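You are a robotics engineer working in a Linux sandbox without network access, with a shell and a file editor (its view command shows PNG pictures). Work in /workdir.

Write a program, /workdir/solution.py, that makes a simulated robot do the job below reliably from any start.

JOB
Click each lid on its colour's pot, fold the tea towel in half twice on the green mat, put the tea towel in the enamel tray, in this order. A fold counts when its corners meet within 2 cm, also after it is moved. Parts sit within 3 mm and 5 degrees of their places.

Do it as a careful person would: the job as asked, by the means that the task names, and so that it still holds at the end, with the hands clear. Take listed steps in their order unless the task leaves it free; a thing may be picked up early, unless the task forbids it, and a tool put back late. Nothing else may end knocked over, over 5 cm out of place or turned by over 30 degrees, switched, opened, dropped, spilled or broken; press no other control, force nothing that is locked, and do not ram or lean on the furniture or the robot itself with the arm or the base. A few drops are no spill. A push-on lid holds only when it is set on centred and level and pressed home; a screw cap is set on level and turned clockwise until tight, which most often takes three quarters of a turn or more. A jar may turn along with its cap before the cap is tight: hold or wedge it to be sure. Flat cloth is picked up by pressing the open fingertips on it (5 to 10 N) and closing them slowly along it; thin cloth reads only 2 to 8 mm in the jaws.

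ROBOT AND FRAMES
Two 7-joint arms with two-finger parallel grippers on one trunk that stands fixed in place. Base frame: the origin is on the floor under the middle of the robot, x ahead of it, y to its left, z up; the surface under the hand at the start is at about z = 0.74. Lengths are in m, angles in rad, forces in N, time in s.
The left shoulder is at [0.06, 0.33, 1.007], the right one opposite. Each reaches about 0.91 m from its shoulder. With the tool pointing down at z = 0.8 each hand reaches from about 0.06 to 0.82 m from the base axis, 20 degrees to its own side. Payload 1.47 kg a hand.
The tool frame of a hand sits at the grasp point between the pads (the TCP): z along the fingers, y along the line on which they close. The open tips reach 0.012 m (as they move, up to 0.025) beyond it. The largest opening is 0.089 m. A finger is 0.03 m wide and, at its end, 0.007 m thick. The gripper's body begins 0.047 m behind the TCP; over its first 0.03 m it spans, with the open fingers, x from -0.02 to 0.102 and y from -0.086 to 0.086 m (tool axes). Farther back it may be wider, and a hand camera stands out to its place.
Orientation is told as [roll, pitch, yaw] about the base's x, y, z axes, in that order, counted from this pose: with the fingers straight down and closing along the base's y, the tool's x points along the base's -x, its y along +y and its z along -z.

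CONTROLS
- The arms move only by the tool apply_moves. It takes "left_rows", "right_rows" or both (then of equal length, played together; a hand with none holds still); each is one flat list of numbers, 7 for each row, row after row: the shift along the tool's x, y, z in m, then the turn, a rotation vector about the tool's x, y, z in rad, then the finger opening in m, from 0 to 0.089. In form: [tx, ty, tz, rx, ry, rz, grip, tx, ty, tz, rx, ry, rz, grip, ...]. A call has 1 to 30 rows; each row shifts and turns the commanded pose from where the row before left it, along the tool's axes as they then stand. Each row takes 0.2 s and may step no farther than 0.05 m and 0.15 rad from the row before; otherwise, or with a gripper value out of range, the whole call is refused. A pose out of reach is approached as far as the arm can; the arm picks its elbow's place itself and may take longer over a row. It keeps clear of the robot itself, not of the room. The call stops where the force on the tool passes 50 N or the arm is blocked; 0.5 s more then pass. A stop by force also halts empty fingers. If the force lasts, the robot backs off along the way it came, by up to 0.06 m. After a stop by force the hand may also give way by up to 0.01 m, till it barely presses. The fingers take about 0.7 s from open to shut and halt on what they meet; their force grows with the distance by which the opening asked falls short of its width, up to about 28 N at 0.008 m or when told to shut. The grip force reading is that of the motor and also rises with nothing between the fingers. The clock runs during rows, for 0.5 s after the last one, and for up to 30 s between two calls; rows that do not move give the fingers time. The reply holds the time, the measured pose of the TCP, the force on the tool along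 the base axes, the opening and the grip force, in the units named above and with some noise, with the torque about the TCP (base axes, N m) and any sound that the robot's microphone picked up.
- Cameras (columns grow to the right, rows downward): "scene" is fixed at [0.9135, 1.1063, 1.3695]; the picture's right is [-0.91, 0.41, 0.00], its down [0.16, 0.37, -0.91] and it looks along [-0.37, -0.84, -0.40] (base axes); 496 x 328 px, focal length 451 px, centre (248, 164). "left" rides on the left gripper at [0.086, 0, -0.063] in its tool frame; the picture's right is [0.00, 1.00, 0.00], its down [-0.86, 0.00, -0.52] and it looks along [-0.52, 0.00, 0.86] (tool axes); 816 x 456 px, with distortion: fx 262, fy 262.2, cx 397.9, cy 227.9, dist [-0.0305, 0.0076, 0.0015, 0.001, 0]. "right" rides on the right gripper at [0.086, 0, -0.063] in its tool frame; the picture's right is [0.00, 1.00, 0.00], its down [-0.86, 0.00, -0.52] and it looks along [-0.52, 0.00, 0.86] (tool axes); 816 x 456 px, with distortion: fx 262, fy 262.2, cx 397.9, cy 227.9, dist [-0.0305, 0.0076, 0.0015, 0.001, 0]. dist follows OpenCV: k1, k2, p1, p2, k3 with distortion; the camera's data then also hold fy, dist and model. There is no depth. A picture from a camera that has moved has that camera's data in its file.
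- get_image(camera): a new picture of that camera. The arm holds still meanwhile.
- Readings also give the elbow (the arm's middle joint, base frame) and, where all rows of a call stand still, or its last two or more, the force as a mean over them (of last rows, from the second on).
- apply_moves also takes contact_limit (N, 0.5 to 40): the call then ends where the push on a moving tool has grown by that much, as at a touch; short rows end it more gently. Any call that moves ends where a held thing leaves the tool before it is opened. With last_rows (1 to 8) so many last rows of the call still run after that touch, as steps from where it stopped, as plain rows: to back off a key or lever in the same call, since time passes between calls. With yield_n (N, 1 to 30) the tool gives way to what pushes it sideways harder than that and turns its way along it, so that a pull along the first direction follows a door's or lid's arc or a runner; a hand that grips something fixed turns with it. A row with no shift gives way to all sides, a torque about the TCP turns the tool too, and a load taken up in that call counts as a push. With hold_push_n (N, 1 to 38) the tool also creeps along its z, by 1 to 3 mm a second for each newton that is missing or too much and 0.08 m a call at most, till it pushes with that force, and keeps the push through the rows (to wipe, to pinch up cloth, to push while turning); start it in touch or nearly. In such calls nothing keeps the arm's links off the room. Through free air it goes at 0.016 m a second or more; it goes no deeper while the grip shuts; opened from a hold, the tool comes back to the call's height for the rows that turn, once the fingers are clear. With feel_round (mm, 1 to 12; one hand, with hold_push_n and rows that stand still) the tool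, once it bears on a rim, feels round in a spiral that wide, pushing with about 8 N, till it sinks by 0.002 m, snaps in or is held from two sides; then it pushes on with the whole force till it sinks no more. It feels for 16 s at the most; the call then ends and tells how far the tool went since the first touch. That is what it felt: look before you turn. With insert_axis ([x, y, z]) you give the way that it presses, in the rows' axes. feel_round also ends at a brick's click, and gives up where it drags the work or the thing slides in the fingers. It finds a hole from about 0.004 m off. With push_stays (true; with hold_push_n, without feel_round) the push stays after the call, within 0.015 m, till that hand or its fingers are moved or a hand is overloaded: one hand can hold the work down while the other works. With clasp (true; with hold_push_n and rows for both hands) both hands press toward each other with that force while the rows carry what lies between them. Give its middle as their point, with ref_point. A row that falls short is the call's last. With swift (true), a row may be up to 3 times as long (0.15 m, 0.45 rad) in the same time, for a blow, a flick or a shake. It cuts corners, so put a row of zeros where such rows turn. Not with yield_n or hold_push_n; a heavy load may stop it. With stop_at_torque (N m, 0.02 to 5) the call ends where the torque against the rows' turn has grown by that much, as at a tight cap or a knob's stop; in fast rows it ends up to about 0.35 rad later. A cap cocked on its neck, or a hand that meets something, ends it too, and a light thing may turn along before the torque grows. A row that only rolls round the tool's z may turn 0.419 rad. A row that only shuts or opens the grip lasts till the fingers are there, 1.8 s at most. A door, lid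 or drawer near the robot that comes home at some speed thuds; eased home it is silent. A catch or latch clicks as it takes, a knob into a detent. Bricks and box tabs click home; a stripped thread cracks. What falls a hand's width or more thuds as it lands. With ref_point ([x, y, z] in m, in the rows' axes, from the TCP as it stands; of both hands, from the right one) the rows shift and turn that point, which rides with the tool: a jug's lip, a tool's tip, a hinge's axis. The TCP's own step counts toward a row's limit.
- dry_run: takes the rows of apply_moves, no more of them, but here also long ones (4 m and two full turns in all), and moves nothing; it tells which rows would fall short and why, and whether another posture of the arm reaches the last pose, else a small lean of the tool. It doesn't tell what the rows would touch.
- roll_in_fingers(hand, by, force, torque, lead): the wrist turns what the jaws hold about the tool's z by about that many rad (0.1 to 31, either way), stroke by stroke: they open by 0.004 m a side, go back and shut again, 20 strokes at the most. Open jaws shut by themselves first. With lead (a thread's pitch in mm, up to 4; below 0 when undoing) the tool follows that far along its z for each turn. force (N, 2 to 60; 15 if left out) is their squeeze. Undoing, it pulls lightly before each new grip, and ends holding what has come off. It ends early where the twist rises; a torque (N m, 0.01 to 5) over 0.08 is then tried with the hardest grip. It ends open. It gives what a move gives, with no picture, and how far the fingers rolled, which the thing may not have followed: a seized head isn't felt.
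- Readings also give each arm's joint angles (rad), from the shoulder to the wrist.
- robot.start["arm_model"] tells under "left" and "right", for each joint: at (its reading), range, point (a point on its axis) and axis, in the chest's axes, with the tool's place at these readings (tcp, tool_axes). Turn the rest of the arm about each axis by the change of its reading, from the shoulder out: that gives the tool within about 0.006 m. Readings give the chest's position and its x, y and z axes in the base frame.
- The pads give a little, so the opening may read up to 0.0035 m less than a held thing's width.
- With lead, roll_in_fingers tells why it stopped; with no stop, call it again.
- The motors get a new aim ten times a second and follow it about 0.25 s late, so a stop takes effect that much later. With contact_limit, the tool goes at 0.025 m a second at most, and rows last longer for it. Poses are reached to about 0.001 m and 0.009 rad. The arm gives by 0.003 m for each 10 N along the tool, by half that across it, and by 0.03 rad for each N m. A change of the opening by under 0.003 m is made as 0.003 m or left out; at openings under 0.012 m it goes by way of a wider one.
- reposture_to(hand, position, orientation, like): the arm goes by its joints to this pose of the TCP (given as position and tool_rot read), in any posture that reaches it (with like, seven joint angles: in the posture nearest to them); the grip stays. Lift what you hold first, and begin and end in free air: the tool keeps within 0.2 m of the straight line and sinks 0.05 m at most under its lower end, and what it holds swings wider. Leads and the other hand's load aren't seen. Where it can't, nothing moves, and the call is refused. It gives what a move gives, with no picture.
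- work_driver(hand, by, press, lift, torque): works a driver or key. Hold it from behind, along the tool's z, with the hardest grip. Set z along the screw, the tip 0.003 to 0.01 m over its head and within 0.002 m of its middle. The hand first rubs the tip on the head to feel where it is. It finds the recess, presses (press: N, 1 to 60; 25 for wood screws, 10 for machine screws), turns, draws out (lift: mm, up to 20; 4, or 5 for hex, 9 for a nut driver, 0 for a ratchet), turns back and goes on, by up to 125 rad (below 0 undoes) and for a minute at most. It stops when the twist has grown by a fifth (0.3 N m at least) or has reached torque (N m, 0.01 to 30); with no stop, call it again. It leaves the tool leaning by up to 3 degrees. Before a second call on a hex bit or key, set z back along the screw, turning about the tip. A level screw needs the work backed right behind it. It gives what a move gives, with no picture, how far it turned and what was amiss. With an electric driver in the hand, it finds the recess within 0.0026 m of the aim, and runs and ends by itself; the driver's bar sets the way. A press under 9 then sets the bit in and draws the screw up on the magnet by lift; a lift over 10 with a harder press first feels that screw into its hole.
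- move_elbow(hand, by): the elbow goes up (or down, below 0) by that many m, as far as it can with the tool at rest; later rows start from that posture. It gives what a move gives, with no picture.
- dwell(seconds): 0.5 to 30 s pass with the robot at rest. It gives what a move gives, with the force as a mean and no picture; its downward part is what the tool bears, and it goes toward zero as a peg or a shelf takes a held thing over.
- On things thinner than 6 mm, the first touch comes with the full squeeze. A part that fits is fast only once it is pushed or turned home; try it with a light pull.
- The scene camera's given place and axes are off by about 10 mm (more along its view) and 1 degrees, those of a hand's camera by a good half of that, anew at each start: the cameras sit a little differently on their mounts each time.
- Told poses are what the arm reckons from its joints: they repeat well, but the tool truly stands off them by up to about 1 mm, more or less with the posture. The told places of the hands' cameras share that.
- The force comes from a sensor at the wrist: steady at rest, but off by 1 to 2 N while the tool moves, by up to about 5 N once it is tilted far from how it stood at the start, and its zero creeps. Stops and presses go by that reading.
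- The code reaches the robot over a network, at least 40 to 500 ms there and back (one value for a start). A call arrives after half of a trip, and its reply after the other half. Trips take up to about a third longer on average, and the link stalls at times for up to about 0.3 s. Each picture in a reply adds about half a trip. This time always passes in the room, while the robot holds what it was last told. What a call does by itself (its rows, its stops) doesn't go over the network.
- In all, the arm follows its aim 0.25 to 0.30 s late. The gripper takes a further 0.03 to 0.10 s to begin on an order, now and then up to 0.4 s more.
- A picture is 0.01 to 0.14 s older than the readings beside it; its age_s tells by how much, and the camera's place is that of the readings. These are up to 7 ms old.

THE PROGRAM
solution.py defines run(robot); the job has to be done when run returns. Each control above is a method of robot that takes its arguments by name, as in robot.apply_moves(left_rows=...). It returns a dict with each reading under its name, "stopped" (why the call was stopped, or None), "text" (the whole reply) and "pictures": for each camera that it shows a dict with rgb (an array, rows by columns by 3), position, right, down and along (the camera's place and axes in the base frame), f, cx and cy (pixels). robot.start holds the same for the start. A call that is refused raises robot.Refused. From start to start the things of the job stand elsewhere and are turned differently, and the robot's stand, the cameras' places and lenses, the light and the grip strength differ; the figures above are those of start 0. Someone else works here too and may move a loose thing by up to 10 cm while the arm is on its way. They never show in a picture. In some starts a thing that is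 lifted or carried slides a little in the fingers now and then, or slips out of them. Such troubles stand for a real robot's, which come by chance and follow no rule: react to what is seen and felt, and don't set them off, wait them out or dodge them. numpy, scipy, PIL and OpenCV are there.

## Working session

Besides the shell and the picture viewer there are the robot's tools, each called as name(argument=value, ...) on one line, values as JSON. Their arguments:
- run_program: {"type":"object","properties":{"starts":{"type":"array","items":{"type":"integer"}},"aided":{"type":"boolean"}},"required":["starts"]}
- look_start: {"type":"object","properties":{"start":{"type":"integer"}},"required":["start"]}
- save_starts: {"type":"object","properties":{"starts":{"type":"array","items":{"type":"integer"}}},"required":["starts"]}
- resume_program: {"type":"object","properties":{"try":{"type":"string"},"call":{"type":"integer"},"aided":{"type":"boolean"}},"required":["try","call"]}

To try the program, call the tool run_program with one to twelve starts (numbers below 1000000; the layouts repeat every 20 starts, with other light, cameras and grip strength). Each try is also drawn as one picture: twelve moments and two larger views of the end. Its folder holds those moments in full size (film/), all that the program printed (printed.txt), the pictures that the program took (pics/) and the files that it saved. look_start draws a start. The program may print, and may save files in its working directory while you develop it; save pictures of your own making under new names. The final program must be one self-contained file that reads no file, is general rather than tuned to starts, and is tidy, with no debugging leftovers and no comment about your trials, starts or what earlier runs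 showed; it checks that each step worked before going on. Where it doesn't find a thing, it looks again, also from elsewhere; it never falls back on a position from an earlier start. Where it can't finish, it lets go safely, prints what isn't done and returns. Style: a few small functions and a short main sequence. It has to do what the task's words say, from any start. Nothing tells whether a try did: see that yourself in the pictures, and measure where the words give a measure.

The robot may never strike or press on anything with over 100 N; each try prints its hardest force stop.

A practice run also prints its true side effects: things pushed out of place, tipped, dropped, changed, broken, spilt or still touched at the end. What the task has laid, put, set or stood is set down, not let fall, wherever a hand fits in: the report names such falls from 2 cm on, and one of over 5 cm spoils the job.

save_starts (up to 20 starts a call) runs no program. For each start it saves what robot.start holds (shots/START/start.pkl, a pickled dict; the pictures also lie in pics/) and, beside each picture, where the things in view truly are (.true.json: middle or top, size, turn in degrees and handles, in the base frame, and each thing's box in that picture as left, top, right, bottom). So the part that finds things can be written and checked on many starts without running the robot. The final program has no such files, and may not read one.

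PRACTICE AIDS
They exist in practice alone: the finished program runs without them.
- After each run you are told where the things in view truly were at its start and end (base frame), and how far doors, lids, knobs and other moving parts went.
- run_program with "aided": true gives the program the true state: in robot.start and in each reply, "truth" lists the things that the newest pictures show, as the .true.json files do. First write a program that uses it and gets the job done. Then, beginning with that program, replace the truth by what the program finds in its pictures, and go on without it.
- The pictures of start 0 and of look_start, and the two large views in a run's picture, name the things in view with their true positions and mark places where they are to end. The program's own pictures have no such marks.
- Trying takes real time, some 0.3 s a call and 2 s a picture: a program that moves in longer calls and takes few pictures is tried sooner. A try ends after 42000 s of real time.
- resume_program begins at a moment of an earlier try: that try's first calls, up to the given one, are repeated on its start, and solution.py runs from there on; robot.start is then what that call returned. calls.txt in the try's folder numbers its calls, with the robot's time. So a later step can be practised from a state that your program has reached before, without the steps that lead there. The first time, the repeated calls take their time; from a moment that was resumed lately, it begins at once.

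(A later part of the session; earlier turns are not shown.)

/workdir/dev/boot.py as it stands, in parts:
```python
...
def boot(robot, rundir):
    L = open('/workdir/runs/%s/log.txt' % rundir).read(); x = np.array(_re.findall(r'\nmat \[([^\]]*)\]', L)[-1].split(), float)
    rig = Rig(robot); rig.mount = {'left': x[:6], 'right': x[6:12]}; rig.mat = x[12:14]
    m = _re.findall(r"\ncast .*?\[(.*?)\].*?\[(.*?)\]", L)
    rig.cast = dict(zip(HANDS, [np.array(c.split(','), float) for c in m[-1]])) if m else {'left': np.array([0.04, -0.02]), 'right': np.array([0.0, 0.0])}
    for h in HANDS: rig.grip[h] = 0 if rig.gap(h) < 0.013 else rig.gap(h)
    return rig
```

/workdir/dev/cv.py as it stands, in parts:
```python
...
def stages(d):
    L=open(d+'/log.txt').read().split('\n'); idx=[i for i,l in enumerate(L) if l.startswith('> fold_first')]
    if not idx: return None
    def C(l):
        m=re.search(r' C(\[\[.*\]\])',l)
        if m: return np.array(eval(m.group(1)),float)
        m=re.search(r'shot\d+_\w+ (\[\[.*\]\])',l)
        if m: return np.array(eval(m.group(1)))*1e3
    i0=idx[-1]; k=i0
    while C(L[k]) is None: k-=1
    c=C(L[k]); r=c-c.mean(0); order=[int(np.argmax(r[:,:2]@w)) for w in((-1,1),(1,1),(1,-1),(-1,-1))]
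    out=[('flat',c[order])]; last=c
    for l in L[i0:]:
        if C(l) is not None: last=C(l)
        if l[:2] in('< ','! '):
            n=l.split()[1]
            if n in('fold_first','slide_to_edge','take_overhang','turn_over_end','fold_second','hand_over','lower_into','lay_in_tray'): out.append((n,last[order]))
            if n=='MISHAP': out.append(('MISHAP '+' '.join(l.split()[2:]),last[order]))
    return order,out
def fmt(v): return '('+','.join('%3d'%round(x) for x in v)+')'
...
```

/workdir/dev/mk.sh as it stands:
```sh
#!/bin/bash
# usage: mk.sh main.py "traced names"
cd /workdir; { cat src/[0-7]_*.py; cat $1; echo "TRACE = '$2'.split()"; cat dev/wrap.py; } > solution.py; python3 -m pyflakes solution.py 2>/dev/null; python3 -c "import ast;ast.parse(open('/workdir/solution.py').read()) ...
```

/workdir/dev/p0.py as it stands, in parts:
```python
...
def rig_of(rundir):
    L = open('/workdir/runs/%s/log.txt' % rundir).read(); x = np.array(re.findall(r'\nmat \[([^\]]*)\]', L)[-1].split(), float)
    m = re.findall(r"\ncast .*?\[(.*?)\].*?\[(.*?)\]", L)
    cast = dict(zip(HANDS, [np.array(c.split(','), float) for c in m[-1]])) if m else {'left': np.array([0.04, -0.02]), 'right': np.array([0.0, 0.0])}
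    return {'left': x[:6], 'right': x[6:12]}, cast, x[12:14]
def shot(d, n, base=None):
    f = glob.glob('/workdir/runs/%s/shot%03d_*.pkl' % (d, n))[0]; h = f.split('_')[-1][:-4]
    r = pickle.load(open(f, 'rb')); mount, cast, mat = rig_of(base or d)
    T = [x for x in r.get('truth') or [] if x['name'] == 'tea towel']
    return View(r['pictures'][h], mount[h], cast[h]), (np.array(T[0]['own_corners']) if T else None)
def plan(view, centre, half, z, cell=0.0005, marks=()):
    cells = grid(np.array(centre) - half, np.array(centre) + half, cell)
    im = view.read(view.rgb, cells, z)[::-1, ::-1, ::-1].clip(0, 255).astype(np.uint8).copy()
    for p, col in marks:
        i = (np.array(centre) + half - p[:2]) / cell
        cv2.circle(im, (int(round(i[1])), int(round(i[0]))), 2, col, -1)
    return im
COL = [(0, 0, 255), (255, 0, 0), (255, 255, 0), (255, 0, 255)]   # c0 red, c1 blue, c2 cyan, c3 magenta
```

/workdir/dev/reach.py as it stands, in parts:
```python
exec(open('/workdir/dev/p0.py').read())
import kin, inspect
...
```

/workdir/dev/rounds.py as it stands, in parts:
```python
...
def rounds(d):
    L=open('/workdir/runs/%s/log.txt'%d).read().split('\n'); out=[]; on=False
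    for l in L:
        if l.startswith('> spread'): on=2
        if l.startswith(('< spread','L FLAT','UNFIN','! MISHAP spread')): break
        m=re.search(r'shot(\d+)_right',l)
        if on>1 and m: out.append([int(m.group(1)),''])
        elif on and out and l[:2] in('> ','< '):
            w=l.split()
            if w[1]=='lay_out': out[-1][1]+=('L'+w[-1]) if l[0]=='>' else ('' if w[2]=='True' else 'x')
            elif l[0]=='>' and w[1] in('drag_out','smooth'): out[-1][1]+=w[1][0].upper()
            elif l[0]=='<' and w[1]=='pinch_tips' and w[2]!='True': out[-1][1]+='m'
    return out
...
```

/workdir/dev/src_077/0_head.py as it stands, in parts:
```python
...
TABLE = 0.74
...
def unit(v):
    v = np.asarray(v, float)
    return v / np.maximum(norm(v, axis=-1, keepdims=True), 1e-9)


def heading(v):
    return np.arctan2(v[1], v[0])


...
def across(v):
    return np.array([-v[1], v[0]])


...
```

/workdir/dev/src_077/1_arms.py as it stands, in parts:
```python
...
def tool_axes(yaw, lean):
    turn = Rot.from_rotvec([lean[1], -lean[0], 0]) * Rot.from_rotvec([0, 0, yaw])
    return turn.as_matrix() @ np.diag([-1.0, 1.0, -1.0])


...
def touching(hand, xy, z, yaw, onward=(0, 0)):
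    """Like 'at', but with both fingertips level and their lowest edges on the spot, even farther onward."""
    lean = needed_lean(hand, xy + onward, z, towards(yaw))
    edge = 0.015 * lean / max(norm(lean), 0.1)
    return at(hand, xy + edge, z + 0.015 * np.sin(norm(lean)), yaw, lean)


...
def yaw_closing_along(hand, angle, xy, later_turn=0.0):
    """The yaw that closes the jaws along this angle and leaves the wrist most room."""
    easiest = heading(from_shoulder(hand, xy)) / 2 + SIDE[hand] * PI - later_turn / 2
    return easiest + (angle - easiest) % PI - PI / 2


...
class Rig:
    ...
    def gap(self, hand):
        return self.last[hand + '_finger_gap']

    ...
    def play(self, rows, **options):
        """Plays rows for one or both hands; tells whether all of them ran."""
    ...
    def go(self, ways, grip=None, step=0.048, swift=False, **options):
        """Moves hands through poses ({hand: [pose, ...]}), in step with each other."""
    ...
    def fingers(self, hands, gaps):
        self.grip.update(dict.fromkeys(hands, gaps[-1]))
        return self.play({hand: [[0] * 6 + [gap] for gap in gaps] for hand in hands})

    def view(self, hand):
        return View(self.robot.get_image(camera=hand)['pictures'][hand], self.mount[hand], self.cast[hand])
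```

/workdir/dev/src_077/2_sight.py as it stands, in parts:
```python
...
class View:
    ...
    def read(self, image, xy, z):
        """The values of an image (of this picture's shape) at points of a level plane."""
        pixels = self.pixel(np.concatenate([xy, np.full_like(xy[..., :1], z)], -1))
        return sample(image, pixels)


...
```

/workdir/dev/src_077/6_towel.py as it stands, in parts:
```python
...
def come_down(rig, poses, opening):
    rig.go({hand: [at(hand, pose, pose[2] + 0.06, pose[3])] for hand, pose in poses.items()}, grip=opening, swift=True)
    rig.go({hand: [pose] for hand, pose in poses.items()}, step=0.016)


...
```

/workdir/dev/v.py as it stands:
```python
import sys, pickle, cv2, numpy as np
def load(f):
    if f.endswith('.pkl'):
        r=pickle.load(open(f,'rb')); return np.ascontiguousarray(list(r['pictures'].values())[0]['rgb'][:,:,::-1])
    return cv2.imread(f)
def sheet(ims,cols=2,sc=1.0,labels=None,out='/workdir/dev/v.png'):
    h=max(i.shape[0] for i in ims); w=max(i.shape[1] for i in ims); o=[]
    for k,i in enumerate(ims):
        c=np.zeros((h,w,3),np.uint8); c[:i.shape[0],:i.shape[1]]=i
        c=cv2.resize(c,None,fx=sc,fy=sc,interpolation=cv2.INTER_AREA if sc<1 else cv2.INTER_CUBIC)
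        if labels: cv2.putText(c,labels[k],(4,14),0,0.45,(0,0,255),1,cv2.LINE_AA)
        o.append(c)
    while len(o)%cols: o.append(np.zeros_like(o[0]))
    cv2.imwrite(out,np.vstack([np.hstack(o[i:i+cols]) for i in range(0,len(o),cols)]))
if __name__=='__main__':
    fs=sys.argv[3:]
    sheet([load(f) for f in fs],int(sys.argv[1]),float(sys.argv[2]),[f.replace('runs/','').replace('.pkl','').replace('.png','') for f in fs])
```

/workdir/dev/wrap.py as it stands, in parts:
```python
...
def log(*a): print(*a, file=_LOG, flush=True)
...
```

View /workdir/dev/v.png

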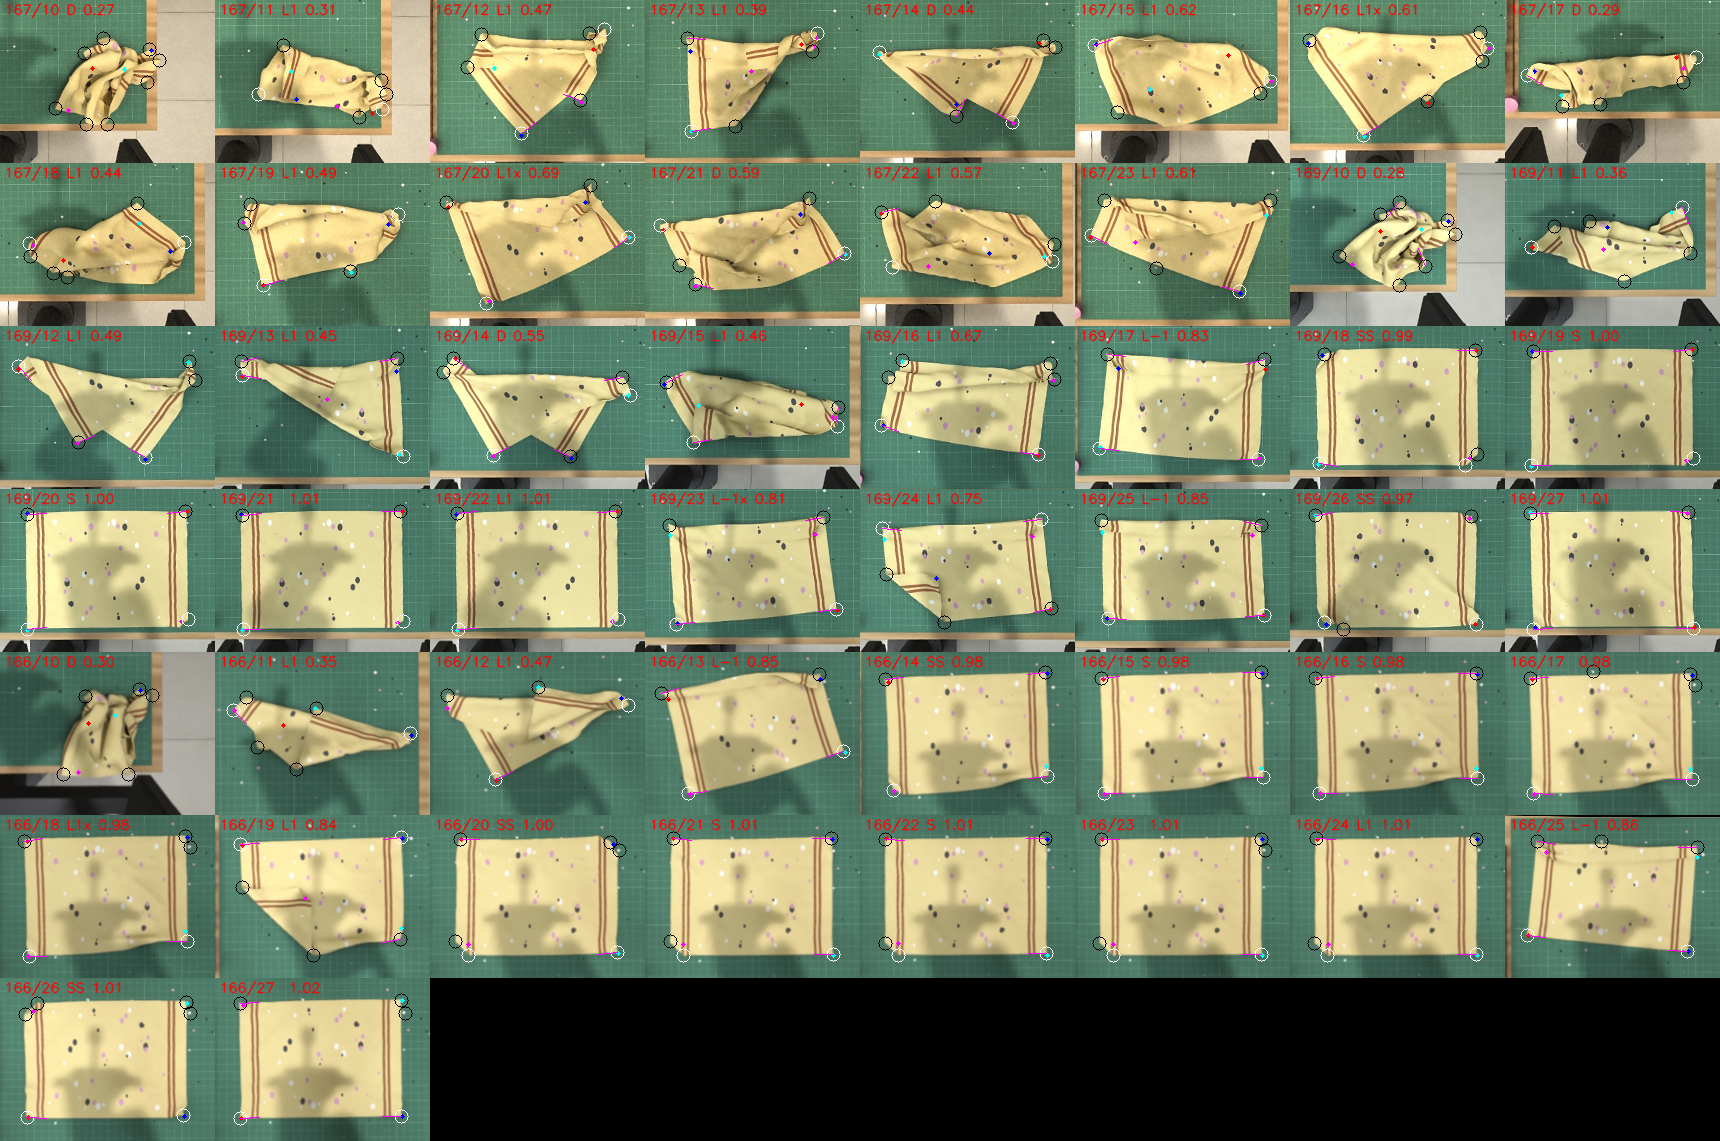

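```bash
cd /workdir; cat > dev/cw.py <<'EOF'
"""per call corner vectors from a given stage on"""
import sys,re,numpy as np
from cv import stages,fmt
key=sys.argv[1]
for d in sys.argv[2:]:
    order=stages(d)[0]; L=open(d+'/log.txt').read().split('\n'); i0=max(i for i,l in enumerate(L) if l.startswith('> '+key)); print('==',d)
    for l in L[i0:]:
        if l[:2]=='> ' and l.split()[1] not in('folded','find_tray','top_layer_end'): print(l[:30])
        m=re.search(r' C(\[\[.*\]\])',l)
        if m:
            c=np.array(eval(m.group(1)),float)[order]; g=re.findall(r'([lr]) \[\S+ \S+ \S+\] \[[^\]]*\] F\[[^\]]*\] gap (\S+)',l)
            if np.ptp(c,axis=0).max()>150: print('  ',l.split()[0],'L F-N',fmt(c[1]-c[0]),' R F-N',fmt(c[2]-c[3]),g)
            else: print('  ',l.split()[0],fmt(c[0]-[0,0,740]),*[fmt(v-c[0]) for v in c[1:]],'max %d'%max(np.linalg.norm(a-b) for a in c for b in c),g)
EOF
python3 dev/cw.py turn_over_end runs/077_start{161,163,160}
```

```text
== runs/077_start161
> turn_over_end ([0.4626, -0.3
   #97 (536,-156,  3) (  3, -1,  8) ( -5,-30, 44) ( -4,-30, 59) max 66 [('r', '0.0027')]
   #98 (536,-156,  3) (  3, -1,  8) ( -1,-12, 11) ( -4, -7, 22) max 23 [('r', '0.0027')]
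   #99 (536,-155,  1) (  4, -2,  8) ( -1,-12, 10) ( -3, -5, 13) max 15 [('r', '0.0137')]
   #100 (537,-156,  1) (  3, -1,  7) (  0,-11, 10) ( -2, -4,  9) max 14 [('r', '0.0137')]
   #101 (537,-156,  1) (  3, -1,  7) (  0,-11, 10) ( -2, -4,  9) max 14 [('l', '0.0889'), ('r', '0.0889')]
> lay_in_tray ([0.4607, -0.266
> slide_to_edge ([0.4607, -0.2
   #103 (537,-156,  1) (  3, -1,  7) (  0,-11, 10) ( -2, -4,  9) max 14 [('r', '0.0846')]
   #104 (537,-156,  1) (  3, -1,  7) (  0,-11, 10) ( -2, -4,  9) max 14 [('r', '0.0846')]
   #105 (537,-156,  1) (  3, -1,  7) (  1,-11, 10) ( -1, -4,  9) max 14 [('r', '0.0854')]
   #106 (532,-588, -9) ( -1, -5,  5) (-13, -5, 12) ( -5, -1, 12) max 18 [('r', '0.0854')]
   #107 (532,-588, -9) ( -1, -6,  5) (-13, -5, 11) ( -5, -2, 11) max 17 [('l', '0.0889'), ('r', '0.0889')]
   #109 (532,-588, -9) ( -1, -6,  5) (-13, -5, 11) ( -5, -2, 11) max 17 [('l', '0.0889')]
> take_overhang 0.5081, -6.283
   #111 (532,-588, -9) ( -1, -6,  5) (-13, -5, 11) ( -5, -2, 11) max 17 [('r', '0.0749')]
   #112 (532,-588, -9) ( -1, -6,  5) (-13, -5, 11) ( -5, -2, 11) max 17 [('r', '0.0749')]
   #113 (530,-588, 17) ( -1,  0,  7) (-11,  1, 10) ( -7,  2, 12) max 14 [('r', '0.0749')]
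   #114 (529,-588, 22) (  0, -3,  5) (-10, -3,  6) ( -7, -3,  8) max 12 [('r', '0.0043')]
> hand_over 0.5081
   #115 (455,-17,298) ( -1, -7, -1) ( -2,-14, -5) ( -3,-13, -2) max 15 [('r', '0.0043')]
   #116 (455,-17,298) ( -1, -7, -1) ( -2,-14, -5) ( -3,-13, -3) max 15 [('l', '0.0601')]
   #117 (454,-17,298) ( -1, -7, -1) ( -1,-14, -5) ( -2,-13, -3) max 14 [('l', '0.0601')]
   #118 (453,-17,298) (  0, -7, -1) ( -1,-14, -5) ( -2,-13, -2) max 14 [('l', '0.0051')]
   #119 (461,-16,296) ( -5, -8,  2) ( -7,-17, -6) (-10,-16, -3) max 19 [('r', '0.0203')]
   #120 (461,-16,296) ( -5, -8,  2) ( -7,-17, -6) ( -9,-16, -3) max 19 [('r', '0.0203')]
   #121 (461,-17,296) ( -5, -8,  1) ( -7,-17, -7) ( -9,-15, -3) max 19 [('r', '0.0203')]
> lower_into ([0.6509, 0.2675]
   #122 (582,151,290) ( -5,  9, -3) ( -4, 17,-15) ( -3, 21, -7) max 23 [('l', '0.0051')]
   #124 (581,324, 80) ( -5,  6, -7) ( -3,  6,-23) (  0, 17,-17) max 24 [('l', '0.0051')]
   #125 (581,353, 44) ( -4,  8, -5) (  0,  6,-26) ( 12, 24,-25) max 36 [('l', '0.0051')]
   #126 (583,367, 31) ( -5,  1, -5) ( -3, -8,-17) (  6, 11,-14) max 21 [('l', '0.0164')]
   #127 (584,370, 22) ( -5, -1, -4) ( -7,-12, -8) ( -1,  9, -8) max 21 [('l', '0.0164')]
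   #128 (584,370, 22) ( -5, -1, -4) ( -7,-12, -8) ( -1,  9, -8) max 21 [('l', '0.0164')]
   #130 (584,370, 22) ( -5, -1, -4) ( -7,-12, -8) ( -1,  9, -8) max 21 [('l', '0.0164'), ('r', '0.0203')]
== runs/077_start163
> turn_over_end ([0.422, -0.37
   #94 (500,-159,  1) (  0,  0, 12) (-14,-27, 43) ( -4,-37, 70) max 79 [('r', '0.0027')]
   #95 (500,-159,  1) (  2,  1,  6) ( -6, -9, 10) ( -5,-10, 29) max 31 [('r', '0.0027')]
   #96 (500,-159,  1) (  2,  1,  6) ( -5, -9,  8) ( -4, -6, 23) max 24 [('r', '0.0135')]
   #97 (500,-159,  1) (  2,  1,  6) ( -1,-10, 10) ( -2, -4, 12) max 14 [('r', '0.0135')]
   #98 (500,-159,  1) (  2,  1,  6) ( -1,-10, 10) ( -2, -4, 12) max 14 [('l', '0.0888'), ('r', '0.0888')]
> lay_in_tray ([0.422, -0.2678
> slide_to_edge ([0.422, -0.26
   #100 (500,-159,  1) (  2,  1,  6) ( -1,-10, 10) ( -2, -4, 12) max 14 [('r', '0.0848')]
   #101 (500,-159,  1) (  2,  1,  6) ( -1,-10, 10) ( -2, -4, 12) max 14 [('r', '0.0848')]
   #102 (500,-159,  1) (  2,  1,  6) ( -1,-10, 10) ( -2, -4, 12) max 14 [('r', '0.0853')]
   #103 (481,-586,-10) (  2, -6, 13) (-10, -4, 17) ( -5, -3, 20) max 20 [('r', '0.0856')]
   #104 (481,-586,-10) (  1, -6, 12) (-10, -5, 17) ( -5, -4, 19) max 20 [('l', '0.0888'), ('r', '0.0888')]
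   #106 (481,-586,-10) (  1, -6, 12) (-10, -5, 17) ( -5, -4, 19) max 20 [('l', '0.0888')]
> take_overhang 0.4580, -6.283
   #108 (481,-586,-10) (  1, -6, 12) (-10, -5, 17) ( -5, -4, 19) max 20 [('r', '0.0748')]
   #109 (481,-586,-10) (  1, -6, 12) (-10, -5, 17) ( -5, -4, 19) max 20 [('r', '0.0748')]
   #110 (480,-587, 17) (  0,  1,  9) (-11,  5, 11) ( -6,  6, 14) max 16 [('r', '0.0748')]
   #111 (480,-586, 22) (  0, -2,  3) ( -8, -2,  5) ( -5, -1,  5) max 9 [('r', '0.0043')]
> hand_over 0.4580
   #112 (451,-16,298) ( -1, -5,  1) ( -1,-11, -5) ( -2,-10, -2) max 12 [('r', '0.0043')]
   #113 (452,-17,298) ( -1, -5,  0) ( -2,-11, -5) ( -3, -9, -3) max 12 [('l', '0.0599')]
   #114 (452,-17,298) ( -1, -5,  0) ( -2,-11, -5) ( -3, -9, -3) max 12 [('l', '0.0599')]
   #115 (451,-17,297) ( -1, -5,  1) ( -2,-11, -5) ( -3, -9, -2) max 12 [('l', '0.0051')]
   #116 (460,-16,294) ( -5, -6,  3) ( -9,-14, -4) (-10,-13, -1) max 17 [('r', '0.0205')]
   #117 (461,-15,294) ( -5, -7,  3) (-10,-15, -4) (-11,-14, -1) max 18 [('r', '0.0205')]
   #118 (462,-15,293) ( -6, -7,  4) (-10,-15, -3) (-12,-14,  0) max 18 [('r', '0.0205')]
> lower_into ([0.5977, 0.27], 
   #119 (531,150,291) ( -5, 14,  0) ( -4, 19,-10) ( -4, 20, -4) max 21 [('l', '0.0051')]
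   #121 (531,327, 80) ( -4,  9, -6) ( -1,  9,-22) ( -3, 13,-14) max 23 [('l', '0.0051')]
   #122 (530,353, 49) ( -4, 11, -7) (  0, 10,-24) ( -3, 13,-14) max 26 [('l', '0.0051')]
   #123 (528,366, 38) (  0,  5, -8) (  2, -2,-18) (  2, 10,-13) max 18 [('l', '0.0165')]
   #124 (530,371, 26) ( -3,  2, -8) ( -4, -6,-11) (  1,  9,-11) max 15 [('l', '0.0165')]
   #125 (530,371, 26) ( -3,  2, -8) ( -4, -6,-11) (  1,  9,-11) max 15 [('l', '0.0165')]
== runs/077_start160
> turn_over_end ([0.4216, -0.3
   #94 (497,-157,  1) (  1, -5, 16) ( -4,-34, 64) ( -2,-36, 66) max 75 [('r', '0.0030')]
   #95 (497,-157,  1) (  1, -5, 15) ( -5, -7, 23) ( -3, -8, 24) max 25 [('r', '0.0030')]
   #96 (497,-157,  1) (  2, -5, 15) ( -3, -4, 17) ( -1, -6, 17) max 18 [('r', '0.0137')]
   #97 (497,-157,  1) (  3, -2,  7) ( -1, -3, 12) (  0, -5, 13) max 13 [('r', '0.0137')]
   #98 (497,-157,  1) (  3, -2,  7) ( -1, -3, 12) (  0, -5, 13) max 13 [('l', '0.0888'), ('r', '0.0884')]
> lay_in_tray ([0.4216, -0.267
> slide_to_edge ([0.4216, -0.2
   #100 (497,-157,  1) (  3, -2,  7) ( -1, -3, 12) (  0, -5, 13) max 13 [('r', '0.0844')]
   #101 (497,-157,  1) (  3, -2,  7) ( -1, -3, 12) (  0, -5, 13) max 13 [('r', '0.0844')]
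   #102 (497,-157,  1) (  3, -2,  7) ( -2, -3, 12) (  0, -5, 13) max 13 [('r', '0.0851')]
   #103 (464,-587, -7) ( -1, -5,  8) ( -3, -1, 18) ( -5, -2, 19) max 19 [('r', '0.0851')]
   #104 (464,-587, -7) ( -1, -5,  8) ( -3, -2, 17) ( -5, -3, 18) max 18 [('l', '0.0888'), ('r', '0.0888')]
   #106 (464,-587, -7) ( -1, -5,  8) ( -3, -2, 17) ( -5, -3, 18) max 18 [('l', '0.0888')]
> take_overhang 0.4396, -6.283
   #108 (464,-587, -7) ( -1, -5,  8) ( -3, -2, 17) ( -5, -3, 18) max 18 [('r', '0.0747')]
   #109 (464,-587, -7) ( -1, -5,  8) ( -3, -2, 17) ( -5, -3, 18) max 18 [('r', '0.0747')]
   #110 (462,-586, 16) ( -2,  0,  8) ( -3,  3,  9) ( -4,  1, 11) max 11 [('r', '0.0747')]
   #111 (460,-587, 20) ( -1, -3,  4) ( -2, -2,  6) ( -5, -2,  8) max 9 [('r', '0.0056')]
> hand_over 0.4396
   #112 (450,-17,303) ( -2, -7,  0) ( -3, -9, -1) ( -4,-11, -2) max 11 [('r', '0.0052')]
   #113 (450,-18,303) ( -1, -6,  0) ( -2, -8, -1) ( -3,-11, -2) max 11 [('l', '0.0599')]
   #114 (450,-18,303) ( -1, -6,  0) ( -2, -8, -1) ( -3,-11, -2) max 11 [('l', '0.0599')]
   #115 (451,-18,303) ( -2, -7,  0) ( -2, -9, -1) ( -3,-11, -2) max 11 [('l', '0.0044')]
   #116 (457,-17,302) ( -2, -7,  0) (-16, -8, -3) (-18,-12, -2) max 21 [('r', '0.0204')]
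   #117 (457,-18,302) ( -2, -7,  0) (-19, -5, -5) (-23,-10, -3) max 25 [('r', '0.0204')]
   #118 (457,-18,302) ( -3, -7,  0) (-21, -1, -7) (-37,  6,-11) max 39 [('r', '0.0204')]
> lower_into ([0.5493, 0.2715]
   #119 (482,140,291) ( -8, 10, -2) ( -6, 26, -3) (-12, 29, -6) max 31 [('l', '0.0044')]
   #121 (480,323, 88) ( -6,  5, -6) ( -1, 20,-19) ( -8, 21,-24) max 32 [('l', '0.0044')]
   #122 (478,354, 52) ( -3,  2, -5) (  0, 12,-15) ( -6, 12,-19) max 23 [('l', '0.0044')]
   #123 (477,366, 42) ( -2,  2, -7) ( -1,  5,-13) ( -5,  5,-15) max 16 [('l', '0.0163')]
   #124 (478,374, 22) ( -3, -1, -5) ( -4,  1, -7) ( -6, -1, -8) max 10 [('l', '0.0163')]
   #125 (478,374, 22) ( -3, -1, -5) ( -4,  1, -7) ( -6, -1, -8) max 10 [('l', '0.0163')]
```

```bash
cd /workdir; cat > dev/flat.py <<'EOF'
"""plan views of the flat state before fold 1, contrast enhanced"""
import sys
exec(open('/workdir/dev/p0.py').read())
ims=[];labs=[]
for d in sys.argv[3:]:
    L=open('/workdir/runs/%s/log.txt'%d).read(); i=L.rindex('> fold_first'); n=int(re.findall(r'shot(\d+)_right',L[:i])[-1])
    for k in eval(sys.argv[2]):
        v,C=shot(d,n+k); c=C.mean(0)[:2]; im=plan(v,c,np.array([0.18,0.24]),TABLE+0.003,0.00085,[(p,q) for p,q in zip(C,COL)])
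        ims.append(im); labs.append('%s/%d z%s'%(d[-3:],n+k,((C[:,2]-0.74)*1e3).round().astype(int)))
sheet(ims,int(sys.argv[1]),1.0,labs)
EOF
python3 dev/flat.py 3 "(-2,-1,0)" 077_start161 077_start163 077_start162
```

```text
(no output)
```

View /workdir/dev/v.png

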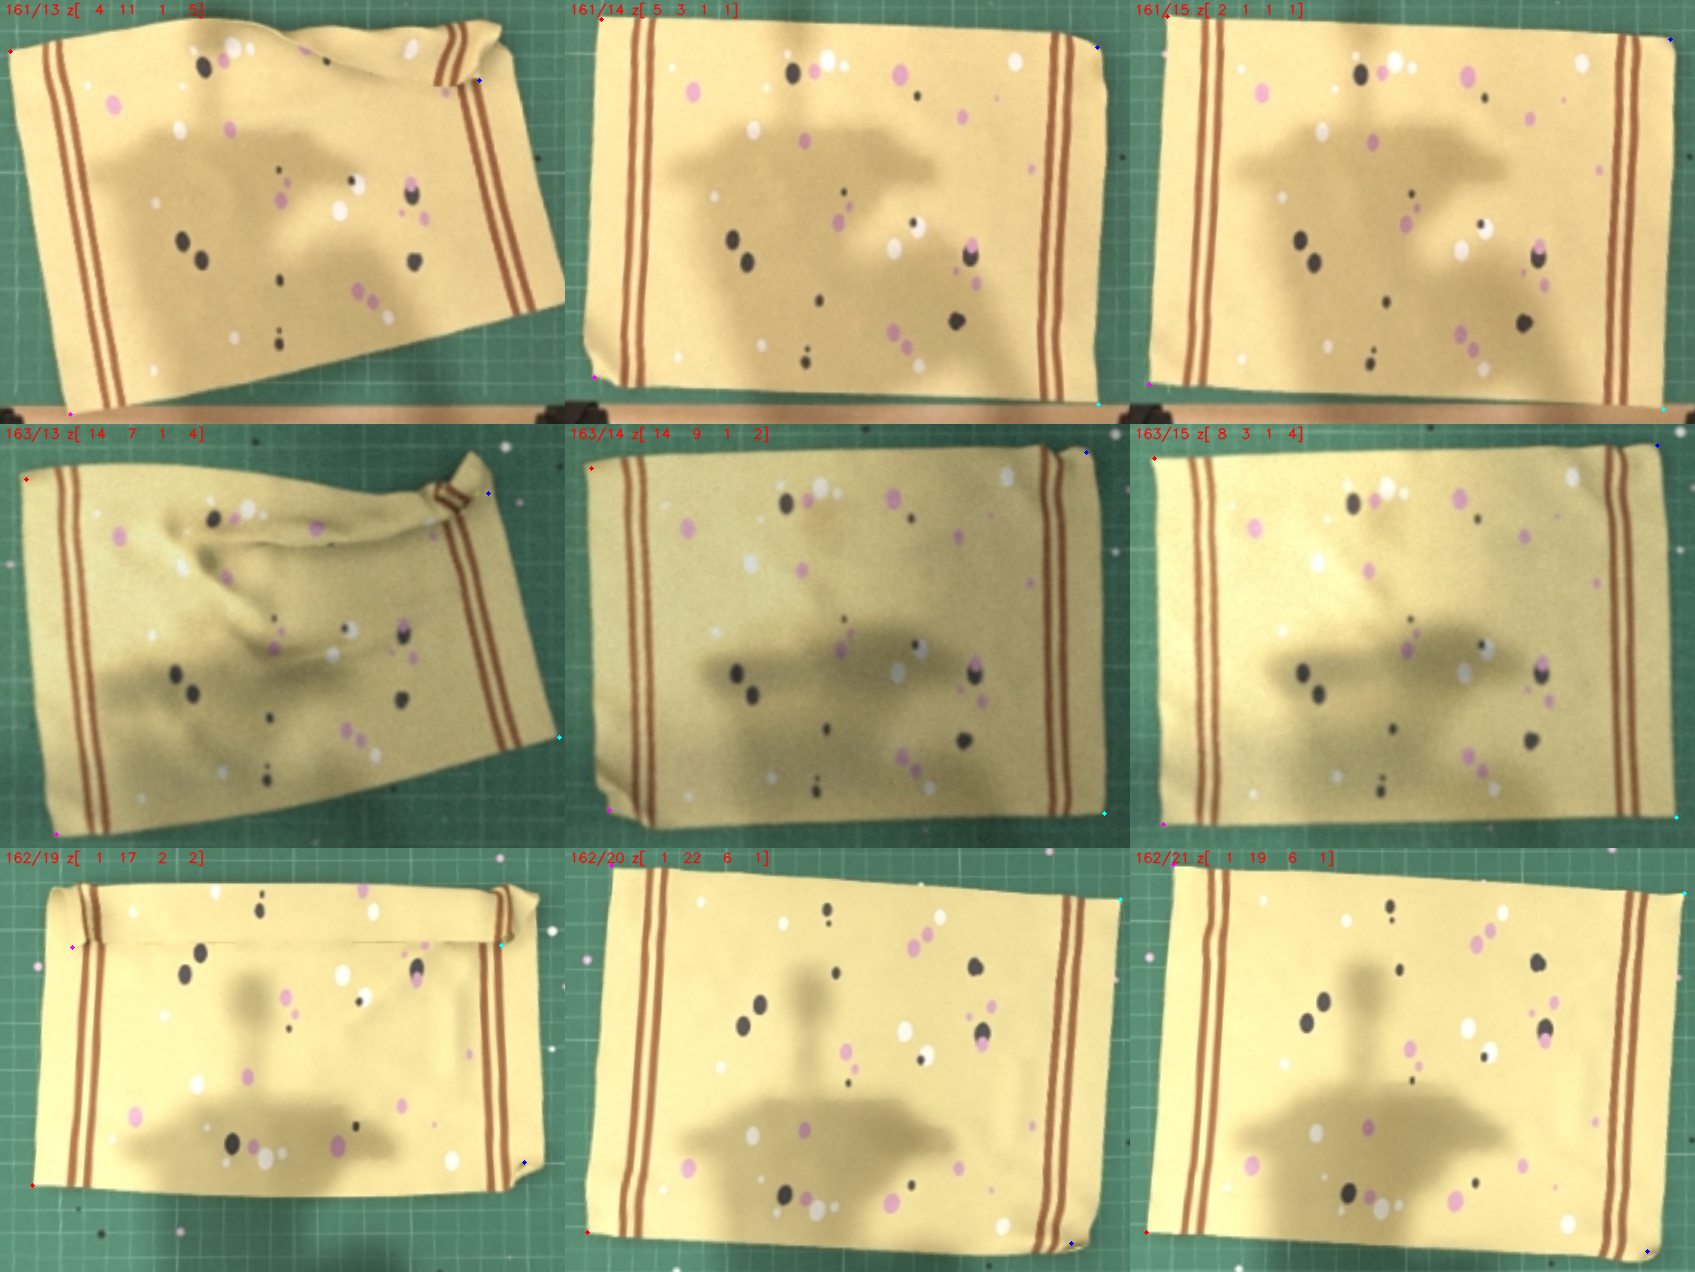

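```bash
cd /workdir; cat dev/boot.py dev/xmk.sh dev/x_base.py | head -60; grep -n -B3 "> fold_first" runs/077_start178/log.txt | cut -c1-200; grep -n "^mat\|^cast\|look_for_edge" runs/077_start178/log.txt | tail -5; sed -n 66,76p runs/077_start178/calls.txt | cut -c1-150; for s in runs/076_start1??; do python3 dev/cv.py $s | grep "==\|flat" | tr '\n' ' '; echo; done
```

```text
import re as _re, os as _os
def boot(robot, rundir):
    L = open('/workdir/runs/%s/log.txt' % rundir).read(); x = np.array(_re.findall(r'\nmat \[([^\]]*)\]', L)[-1].split(), float)
    rig = Rig(robot); rig.mount = {'left': x[:6], 'right': x[6:12]}; rig.mat = x[12:14]
    m = _re.findall(r"\ncast .*?\[(.*?)\].*?\[(.*?)\]", L)
    rig.cast = dict(zip(HANDS, [np.array(c.split(','), float) for c in m[-1]])) if m else {'left': np.array([0.04, -0.02]), 'right': np.array([0.0, 0.0])}
    for h in HANDS: rig.grip[h] = 0 if rig.gap(h) < 0.013 else rig.gap(h)
    return rig
#!/bin/bash
cd /workdir; cat dev/x_base.py $1 > /tmp/x_main.py; dev/mk.sh /tmp/x_main.py "$2"
import re as _re, os as _os
def boot(robot, rundir):
    L = open('/workdir/runs/%s/log.txt' % rundir).read(); x = np.array(_re.findall(r'\nmat \[([^\]]*)\]', L)[-1].split(), float)
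    rig = Rig(robot); rig.mount = {'left': x[:6], 'right': x[6:12]}; rig.mat = x[12:14]
    m = _re.findall(r"\ncast .*?\[(.*?)\].*?\[(.*?)\]", L)
    rig.cast = dict(zip(HANDS, [np.array(c.split(','), float) for c in m[-1]])) if m else {'left': np.array([0.04, -0.02]), 'right': np.array([0.0, 0.0])}
    for h in HANDS: rig.grip[h] = 0 if rig.gap(h) < 0.013 else rig.gap(h)
    return rig
def corners(rig, tag, hand='right'):
    T = [x for x in rig.last.get('truth') or [] if x['name'] == 'tea towel']
    if T:
        C = np.array(T[0]['own_corners']); p = rig.pose(hand)
        log('C', tag, np.round(1e3 * (C - [p[0], p[1], 0.74])).astype(int).tolist(), 'max', int(1e3 * max(norm(a - b) for a in C for b in C)))
def variant(n):
    for k in range(n):
        try: _os.mkdir('/workdir/dev/lock/%d' % k); return k
        except FileExistsError: pass
    return n - 1
def wait(rig, hand, n=5):
    rig.play({hand: [[0] * 6 + [rig.grip[hand]]] * n})
def true_corners(rig):
    return np.array([x for x in rig.last['truth'] if x['name'] == 'tea towel'][0]['own_corners'])
def narrow(rig, hand, start, end, force, bias=np.zeros(2), n=8):
    pose = rig.pose(hand)
    gaps = np.r_[[start] * 3, np.linspace(start, end, n + 1)[1:], end]
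    path = np.c_[np.outer(gaps / 2, bias), -0.0115 * (gaps / 0.085) ** 3] @ tool_axes(pose[3], pose[4:])
    path[1::2, 0] += 0.0002
    rig.grip[hand] = end
    rig.play({hand: np.c_[np.diff(path, axis=0), np.zeros((len(gaps) - 1, 3)), gaps[1:]]}, hold_push_n=force)
def square_up(rig, hand, tip, inward, depth, ends, floor=TABLE, force=4):
    yaw = yaw_closing_along(hand, heading(across(inward)), tip)
    come_down(rig, {hand: touching(hand, tip + (depth - 0.015) * inward, floor + 0.018, yaw)}, 0.085)
    gap = 0.085
    for end in ends:
        narrow(rig, hand, gap, end, force, n=max(2, int((gap - end) / 0.005))); gap = end; corners(rig, 'narrowed %.3f' % end, hand)
    rig.go({hand: [rig.pose(hand) + [0, 0, 0.002, 0, 0, 0], rig.pose(hand) + [0, 0, 0.05, 0, 0, 0]]}, grip=gap + 0.008)
    corners(rig, 'squared', hand)
def slide(rig, hand, xy, yaw, shift, floor=TABLE, force=4, opening=0.06):
    come_down(rig, {hand: touching(hand, xy, floor + 0.03, yaw)}, opening)
    pose = rig.pose(hand); n = int(norm(shift) / 0.003) + 1
    step = np.r_[shift / n, 0] @ tool_axes(pose[3], pose[4:])
    rig.play({hand: [[0.0002 * (-1) ** k, 0, 0, 0, 0, 0, opening] for k in range(4)] + [[*step, 0, 0, 0, opening]] * n}, hold_push_n=force)
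    corners(rig, 'slid', hand)
    rig.go({hand: [rig.pose(hand) + [0, 0, 0.05, 0, 0, 0]]}); corners(rig, 'lifted', hand)
def fence(rig, hand, edge, inward, ends, floor=TABLE, force=5):
    """edge: point on the protruding end; the outer finger lands on it, the inner one stays."""
    yaw = yaw_closing_along(hand, heading(inward), edge)
    come_down(rig, {hand: touching(hand, edge + (0.0425 + 0.004) * inward, floor + 0.021, yaw)}, 0.085)
    gap = 0.085
    for end in ends:
124-  #79 shot015_right [[0.351, 0.117, 0.741], [0.366, -0.318, 0.744], [0.676, -0.311, 0.743], [0.662, 0.118, 0.754]] open 1.00 d [311, 310, 435, 429, 537, 527]
125-< smoothed <(757, 2)>
126-< spread <(757, 2)>
127:> fold_first <(757, 2)>
7:mat [ 0.0011 -0.0038  0.0046 -0.0058 -0.007  -0.0017  0.0021  0.0023  0.0059
20:cast {'left': array([ 0.00655836, -0.0146883 ]), 'right': array([-0.01056218,  0.0160924 ])}
21:mat [ 1.000e-04 -6.000e-03  2.000e-03 -7.500e-03 -4.200e-03 -1.200e-03
26:> look_for_edge 
29:< look_for_edge None
66 140.8 s apply_moves
67 143.1 s apply_moves
68 146.4 s apply_moves
69 147.3 s apply_moves
70 149.8 s apply_moves
71 152.2 s apply_moves
72 155.5 s apply_moves
73 157.2 s apply_moves
74 158.9 s apply_moves
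75 161.2 s apply_moves
76 164.5 s apply_moves
== runs/076_start140 no fold 
== runs/076_start141 [3, 0, 1, 2]   flat z [1 8 2 1] edges [308, 427, 316, 434] 
== runs/076_start142 [0, 3, 2, 1]   flat z [ 1 18  3  1] edges [307, 427, 314, 433] 
== runs/076_start143 [3, 0, 1, 2]   flat z [1 3 1 1] edges [314, 434, 291, 432] 
== runs/076_start145 [2, 1, 0, 3]   flat z [ 1 17  6  1] edges [304, 421, 310, 428] 
== runs/076_start146 no fold 
== runs/076_start147 [2, 1, 0, 3]   flat z [ 1 11  1  5] edges [314, 429, 314, 436] 
== runs/076_start148 [3, 0, 1, 2]   flat z [1 4 6 1] edges [314, 426, 314, 437] 
== runs/076_start149 no fold 
== runs/076_start151 [3, 0, 1, 2]   flat z [1 1 9 1] edges [312, 429, 312, 432] 
== runs/076_start154 [3, 0, 1, 2]   flat z [ 1  6 16  1] edges [312, 424, 308, 432] 
== runs/076_start157 [3, 0, 1, 2]   flat z [1 5 1 1] edges [315, 429, 316, 435] 
```

```bash
cd /workdir; cat > dev/n_base.py <<'EOF'
exec(open('/workdir/dev/boot.py').read())
def true_corners(rig):
    return np.array([x for x in rig.last['truth'] if x['name'] == 'tea towel'][0]['own_corners'])
def stroke(rig, outward, gaps, force=6):
    rows = {}
    for hand, way in outward.items():
        pose = rig.pose(hand)
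        g = np.r_[rig.grip[hand], gaps]
        path = np.c_[np.outer(g / 2, way), -0.0115 * (g / 0.085) ** 3] @ tool_axes(pose[3], pose[4:])
        path[1::2, 0] += 0.0002
        rows[hand] = np.c_[np.diff(path, axis=0), np.zeros((len(g) - 1, 3)), g[1:]]
    rig.grip.update(dict.fromkeys(outward, gaps[-1]))
    rig.play(rows, hold_push_n=force)
def ramp(a, b): return list(np.linspace(a, b, max(int(abs(a - b) / 0.004), 1) + 1)[1:])
def bend(rig, hand, k, tip, inward, delta, inner=0.047, margin=0.004, force=6):
    def note(tag):
        c = true_corners(rig)[k]; log('T', tag, 'in %.1f side %.1f z %.1f' % (1e3 * (c[:2] - tip) @ inward, 1e3 * (c[:2] - tip) @ across(inward), 1e3 * (c[2] - TABLE)), 'gap %.4f' % rig.gap(hand), 'hand z %.4f' % rig.pose(hand)[2])
    yaw = yaw_closing_along(hand, heading(inward), tip)
    pose = touching(hand, tip + (inner - 0.007) * inward, TABLE + 0.029, yaw, -0.035 * inward)
    come_down(rig, {hand: pose}, 0.014); note('down')
    g = inner - margin
    stroke(rig, {hand: -inward}, [0.014] * 3 + ramp(0.014, g) + [g], force); note('open')
    stroke(rig, {hand: -inward}, ramp(g, g - delta) + [g - delta], force); note('closed %.3f' % delta)
    stroke(rig, {hand: -inward}, ramp(g - delta, g + 0.012), force); note('open')
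    rig.go({hand: [rig.pose(hand) + [0, 0, 0.04, 0, 0, 0]]}); note('LIFTED')
def ideal(C, k):
    a, b, o = C[(k + 1) % 4][:2], C[(k - 1) % 4][:2], C[(k + 2) % 4][:2]
    p = a + b - o
    return p, unit(unit(a - p) + unit(b - p))
EOF
cat > /tmp/n1.py <<'EOF'
def run(robot):
    rig = boot(robot, '077_start178'); rig.view('right'); rig.fingers(['left'], [0.06])
    tip, inward = ideal(true_corners(rig), 3)
    for delta in (0.008, 0.013, 0.018, 0.023, 0.028):
        bend(rig, 'left', 3, tip, inward, delta)
EOF
cat dev/n_base.py /tmp/n1.py > /tmp/xm.py; dev/mk.sh /tmp/xm.py ""; sed -n 79p runs/077_start178/calls.txt
```

```text
79 169.1 s get_image
```

resume_program(try="077_start178", call=79, aided=true)

```text
start 178: the program ran to its end; ended at 227 s after 32 calls; force stops 0; side effects: none; picture: runs/078_start178/film.png
truly, at the start (base frame, m): pot lid middle [0.307, 0.308, 0.757], turned -90.0 degrees; pot lid middle [0.277, 0.537, 0.753], turned -146.0 degrees; pot lid middle [0.3, 0.203, 0.755], turned 114.0 degrees; pot lid middle [0.307, 0.37, 0.757], turned -90.0 degrees; pot lid middle [0.307, 0.432, 0.757], turned -90.0 degrees; tea towel middle [0.359, -0.274, 0.76], its own corners [[0.36, -0.244, 0.746], [0.451, -0.369, 0.744], [0.39, -0.311, 0.795], [0.26, -0.183, 0.741]], 25% lying open; green mat top [0.5, -0.12, 0.74], turned 90.0 degrees; enamel tray top [0.55, 0.37, 0.753], turned -90.0 degrees; finger paint set middle [0.385, 0.37, 0.769], turned -90.0 degrees; finger paint board middle [0.475, 0.37, 0.744], turned -90.0 degrees; enamel tray middle [0.55, 0.37, 0.761], turned -90.0 degrees; drying rack middle [0.58, 0.715, 0.754], turned -90.0 degrees
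truly, at the end (base frame, m): pot lid middle [0.307, 0.308, 0.757], turned -90.0 degrees; pot lid middle [0.277, 0.537, 0.753], turned -146.0 degrees; pot lid middle [0.3, 0.203, 0.755], turned 114.0 degrees; pot lid middle [0.307, 0.37, 0.757], turned -90.0 degrees; pot lid middle [0.307, 0.432, 0.757], turned -90.0 degrees; tea towel middle [0.531, -0.079, 0.741], its own corners [[0.375, 0.141, 0.741], [0.373, -0.295, 0.745], [0.686, -0.299, 0.743], [0.688, 0.136, 0.752]], 100% lying open; green mat top [0.5, -0.12, 0.74], turned 90.0 degrees; enamel tray top [0.55, 0.37, 0.753], turned -90.0 degrees; enamel tray middle [0.55, 0.37, 0.761], turned -90.0 degrees; finger paint board middle [0.475, 0.37, 0.744], turned -90.0 degrees; finger paint set middle [0.385, 0.37, 0.769], turned -90.0 degrees
```

```bash
cd /workdir; grep "^T" runs/078_start178/log.txt; grep -v "^T" runs/078_start178/log.txt | head -12 | cut -c1-330
```

```text
T down in 3.7 side 4.8 z 14.0 gap 0.0136 hand z 0.7664
T open in -9.7 side 7.4 z 1.0 gap 0.0432 hand z 0.7641
T closed 0.008 in -6.9 side 7.3 z 1.0 gap 0.0344 hand z 0.7651
T open in -15.3 side 7.5 z 0.0 gap 0.0556 hand z 0.7623
T LIFTED in -9.0 side 6.6 z 12.0 gap 0.0552 hand z 0.7984
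T down in -9.0 side 6.6 z 12.0 gap 0.0140 hand z 0.7688
T open in -16.0 side 8.2 z 1.0 gap 0.0428 hand z 0.7641
T closed 0.013 in -8.3 side 7.3 z 1.0 gap 0.0300 hand z 0.7653
T open in -17.5 side 6.9 z 0.0 gap 0.0552 hand z 0.7622
T LIFTED in -13.9 side 7.5 z 10.0 gap 0.0544 hand z 0.7984
T down in -13.9 side 7.5 z 10.0 gap 0.0144 hand z 0.7697
T open in -21.0 side 9.1 z 1.0 gap 0.0432 hand z 0.7642
T closed 0.018 in -8.2 side 8.7 z 1.0 gap 0.0232 hand z 0.7660
T open in -23.1 side 8.4 z 1.0 gap 0.0548 hand z 0.7623
T LIFTED in -18.2 side 7.6 z 12.0 gap 0.0548 hand z 0.7995
T down in -18.2 side 7.6 z 12.0 gap 0.0140 hand z 0.7689
T open in -20.9 side 10.5 z 15.0 gap 0.0436 hand z 0.7641
T closed 0.023 in -5.4 side 10.1 z 11.0 gap 0.0200 hand z 0.7658
T open in -27.3 side 11.4 z 1.0 gap 0.0556 hand z 0.7621
T LIFTED in -22.4 side 9.1 z 13.0 gap 0.0552 hand z 0.7986
T down in -22.4 side 9.1 z 13.0 gap 0.0136 hand z 0.7690
T open in -26.5 side 12.1 z 13.0 gap 0.0432 hand z 0.7637
T closed 0.028 in -6.1 side 10.8 z 10.0 gap 0.0148 hand z 0.7658
T open in -31.5 side 12.9 z 1.0 gap 0.0556 hand z 0.7625
T LIFTED in -27.3 side 11.4 z 12.0 gap 0.0552 hand z 0.7992
  #1 shot001_right [[0.351, 0.117, 0.741], [0.366, -0.318, 0.744], [0.676, -0.311, 0.743], [0.662, 0.118, 0.754]] open 1.00 d [311, 310, 435, 429, 537, 527]
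  #2 t=171.7 real 2 l [0.4005, 0.3817, 1.0207] [0.0, 0.0, 3.14] F[0.3, -0.3, 0.6] gap 0.0596 0.0   D[311, 310, 435, 429, 537, 527] Z[1, 4, 3, 14] C[[351,117,741],[366,-318,744],[676,-311,743],[662,118,754]]
  #3 t=173.4 real 1 l [0.6335, 0.0954, 0.832] [-0.0, -0.01, 2.38] F[0.8, -0.1, 1.3] gap 0.0136 0.0   D[311, 310, 435, 429, 537, 527] Z[1, 4, 3, 14] C[[351,117,741],[366,-318,744],[676,-311,743],[662,118,754]]
  #4 t=175.0 real 2 l [0.6331, 0.0937, 0.7664] [0.0, 0.01, 2.38] F[0.0, 0.1, 0.5] gap 0.0136 0.1   D[311, 310, 435, 429, 537, 527] Z[1, 4, 3, 14] C[[351,117,741],[366,-318,744],[676,-311,743],[662,118,754]]
  #5 t=177.9 real 11 l [0.6436, 0.1023, 0.7641] [0.01, 0.01, 2.38] F[-1.1, -1.3, 5.8] gap 0.0432 0.6 {'hold_push_n': 6}  D[319, 312, 436, 437, 538, 538] Z[1, 5, 3, 1] C[[354,120,741],[365,-316,745],[677,-311,743],[673,126,741]]
  #6 t=179.3 real 6 l [0.6427, 0.1011, 0.7651] [0.0, 0.02, 2.38] F[1.7, 0.9, 6.3] gap 0.0344 0.7 {'hold_push_n': 6}  D[315, 312, 436, 435, 539, 534] Z[1, 5, 3, 1] C[[356,122,741],[365,-314,745],[677,-311,743],[671,124,741]]
  #7 t=180.8 real 6 l [0.6482, 0.106, 0.7623] [0.0, 0.01, 2.38] F[-1.3, -0.8, 6.9] gap 0.0556 1.0 {'hold_push_n': 6}  D[320, 313, 436, 439, 538, 541] Z[1, 5, 3, 0] C[[357,123,741],[366,-313,745],[679,-309,743],[677,130,740]]
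  #8 t=181.9 real 3 l [0.647, 0.1071, 0.7984] [0.0, 0.01, 2.38] F[-0.1, -0.1, 0.5] gap 0.0552 0.2   D[315, 313, 436, 435, 538, 535] Z[1, 5, 3, 12] C[[357,123,741],[366,-313,745],[679,-309,743],[672,126,752]]
  #9 t=183.3 real 1 l [0.6338, 0.0951, 0.8286] [0.0, -0.0, 2.39] F[0.2, -0.1, 0.5] gap 0.0140 0.0   D[315, 313, 436, 435, 538, 535] Z[1, 5, 3, 12] C[[357,123,741],[366,-313,745],[679,-309,743],[672,126,752]]
  #10 t=184.9 real 2 l [0.634, 0.0952, 0.7688] [0.0, -0.0, 2.39] F[0.5, -0.4, 0.4] gap 0.0140 0.1   D[315, 313, 436, 435, 538, 535] Z[1, 5, 3, 12] C[[357,123,741],[366,-313,745],[679,-309,743],[672,126,752]]
  #11 t=187.8 real 10 l [0.6446, 0.1038, 0.7641] [0.0, 0.0, 2.38] F[-1.4, -1.0, 6.6] gap 0.0428 0.4 {'hold_push_n': 6}  D[320, 313, 436, 438, 538, 541] Z[1, 5, 3, 1] C[[358,124,741],[366,-312,745],[679,-308,743],[678,130,741]]
  #12 t=189.3 real 6 l [0.6419, 0.1025, 0.7653] [-0.0, 0.01, 2.38] F[1.4, 1.1, 5.8] gap 0.0300 0.1 {'hold_push_n': 6}  D[311, 312, 435, 432, 538, 529] Z[1, 5, 3, 1] C[[361,127,741],[368,-308,745],[680,-307,743],[672,125,741]]
```

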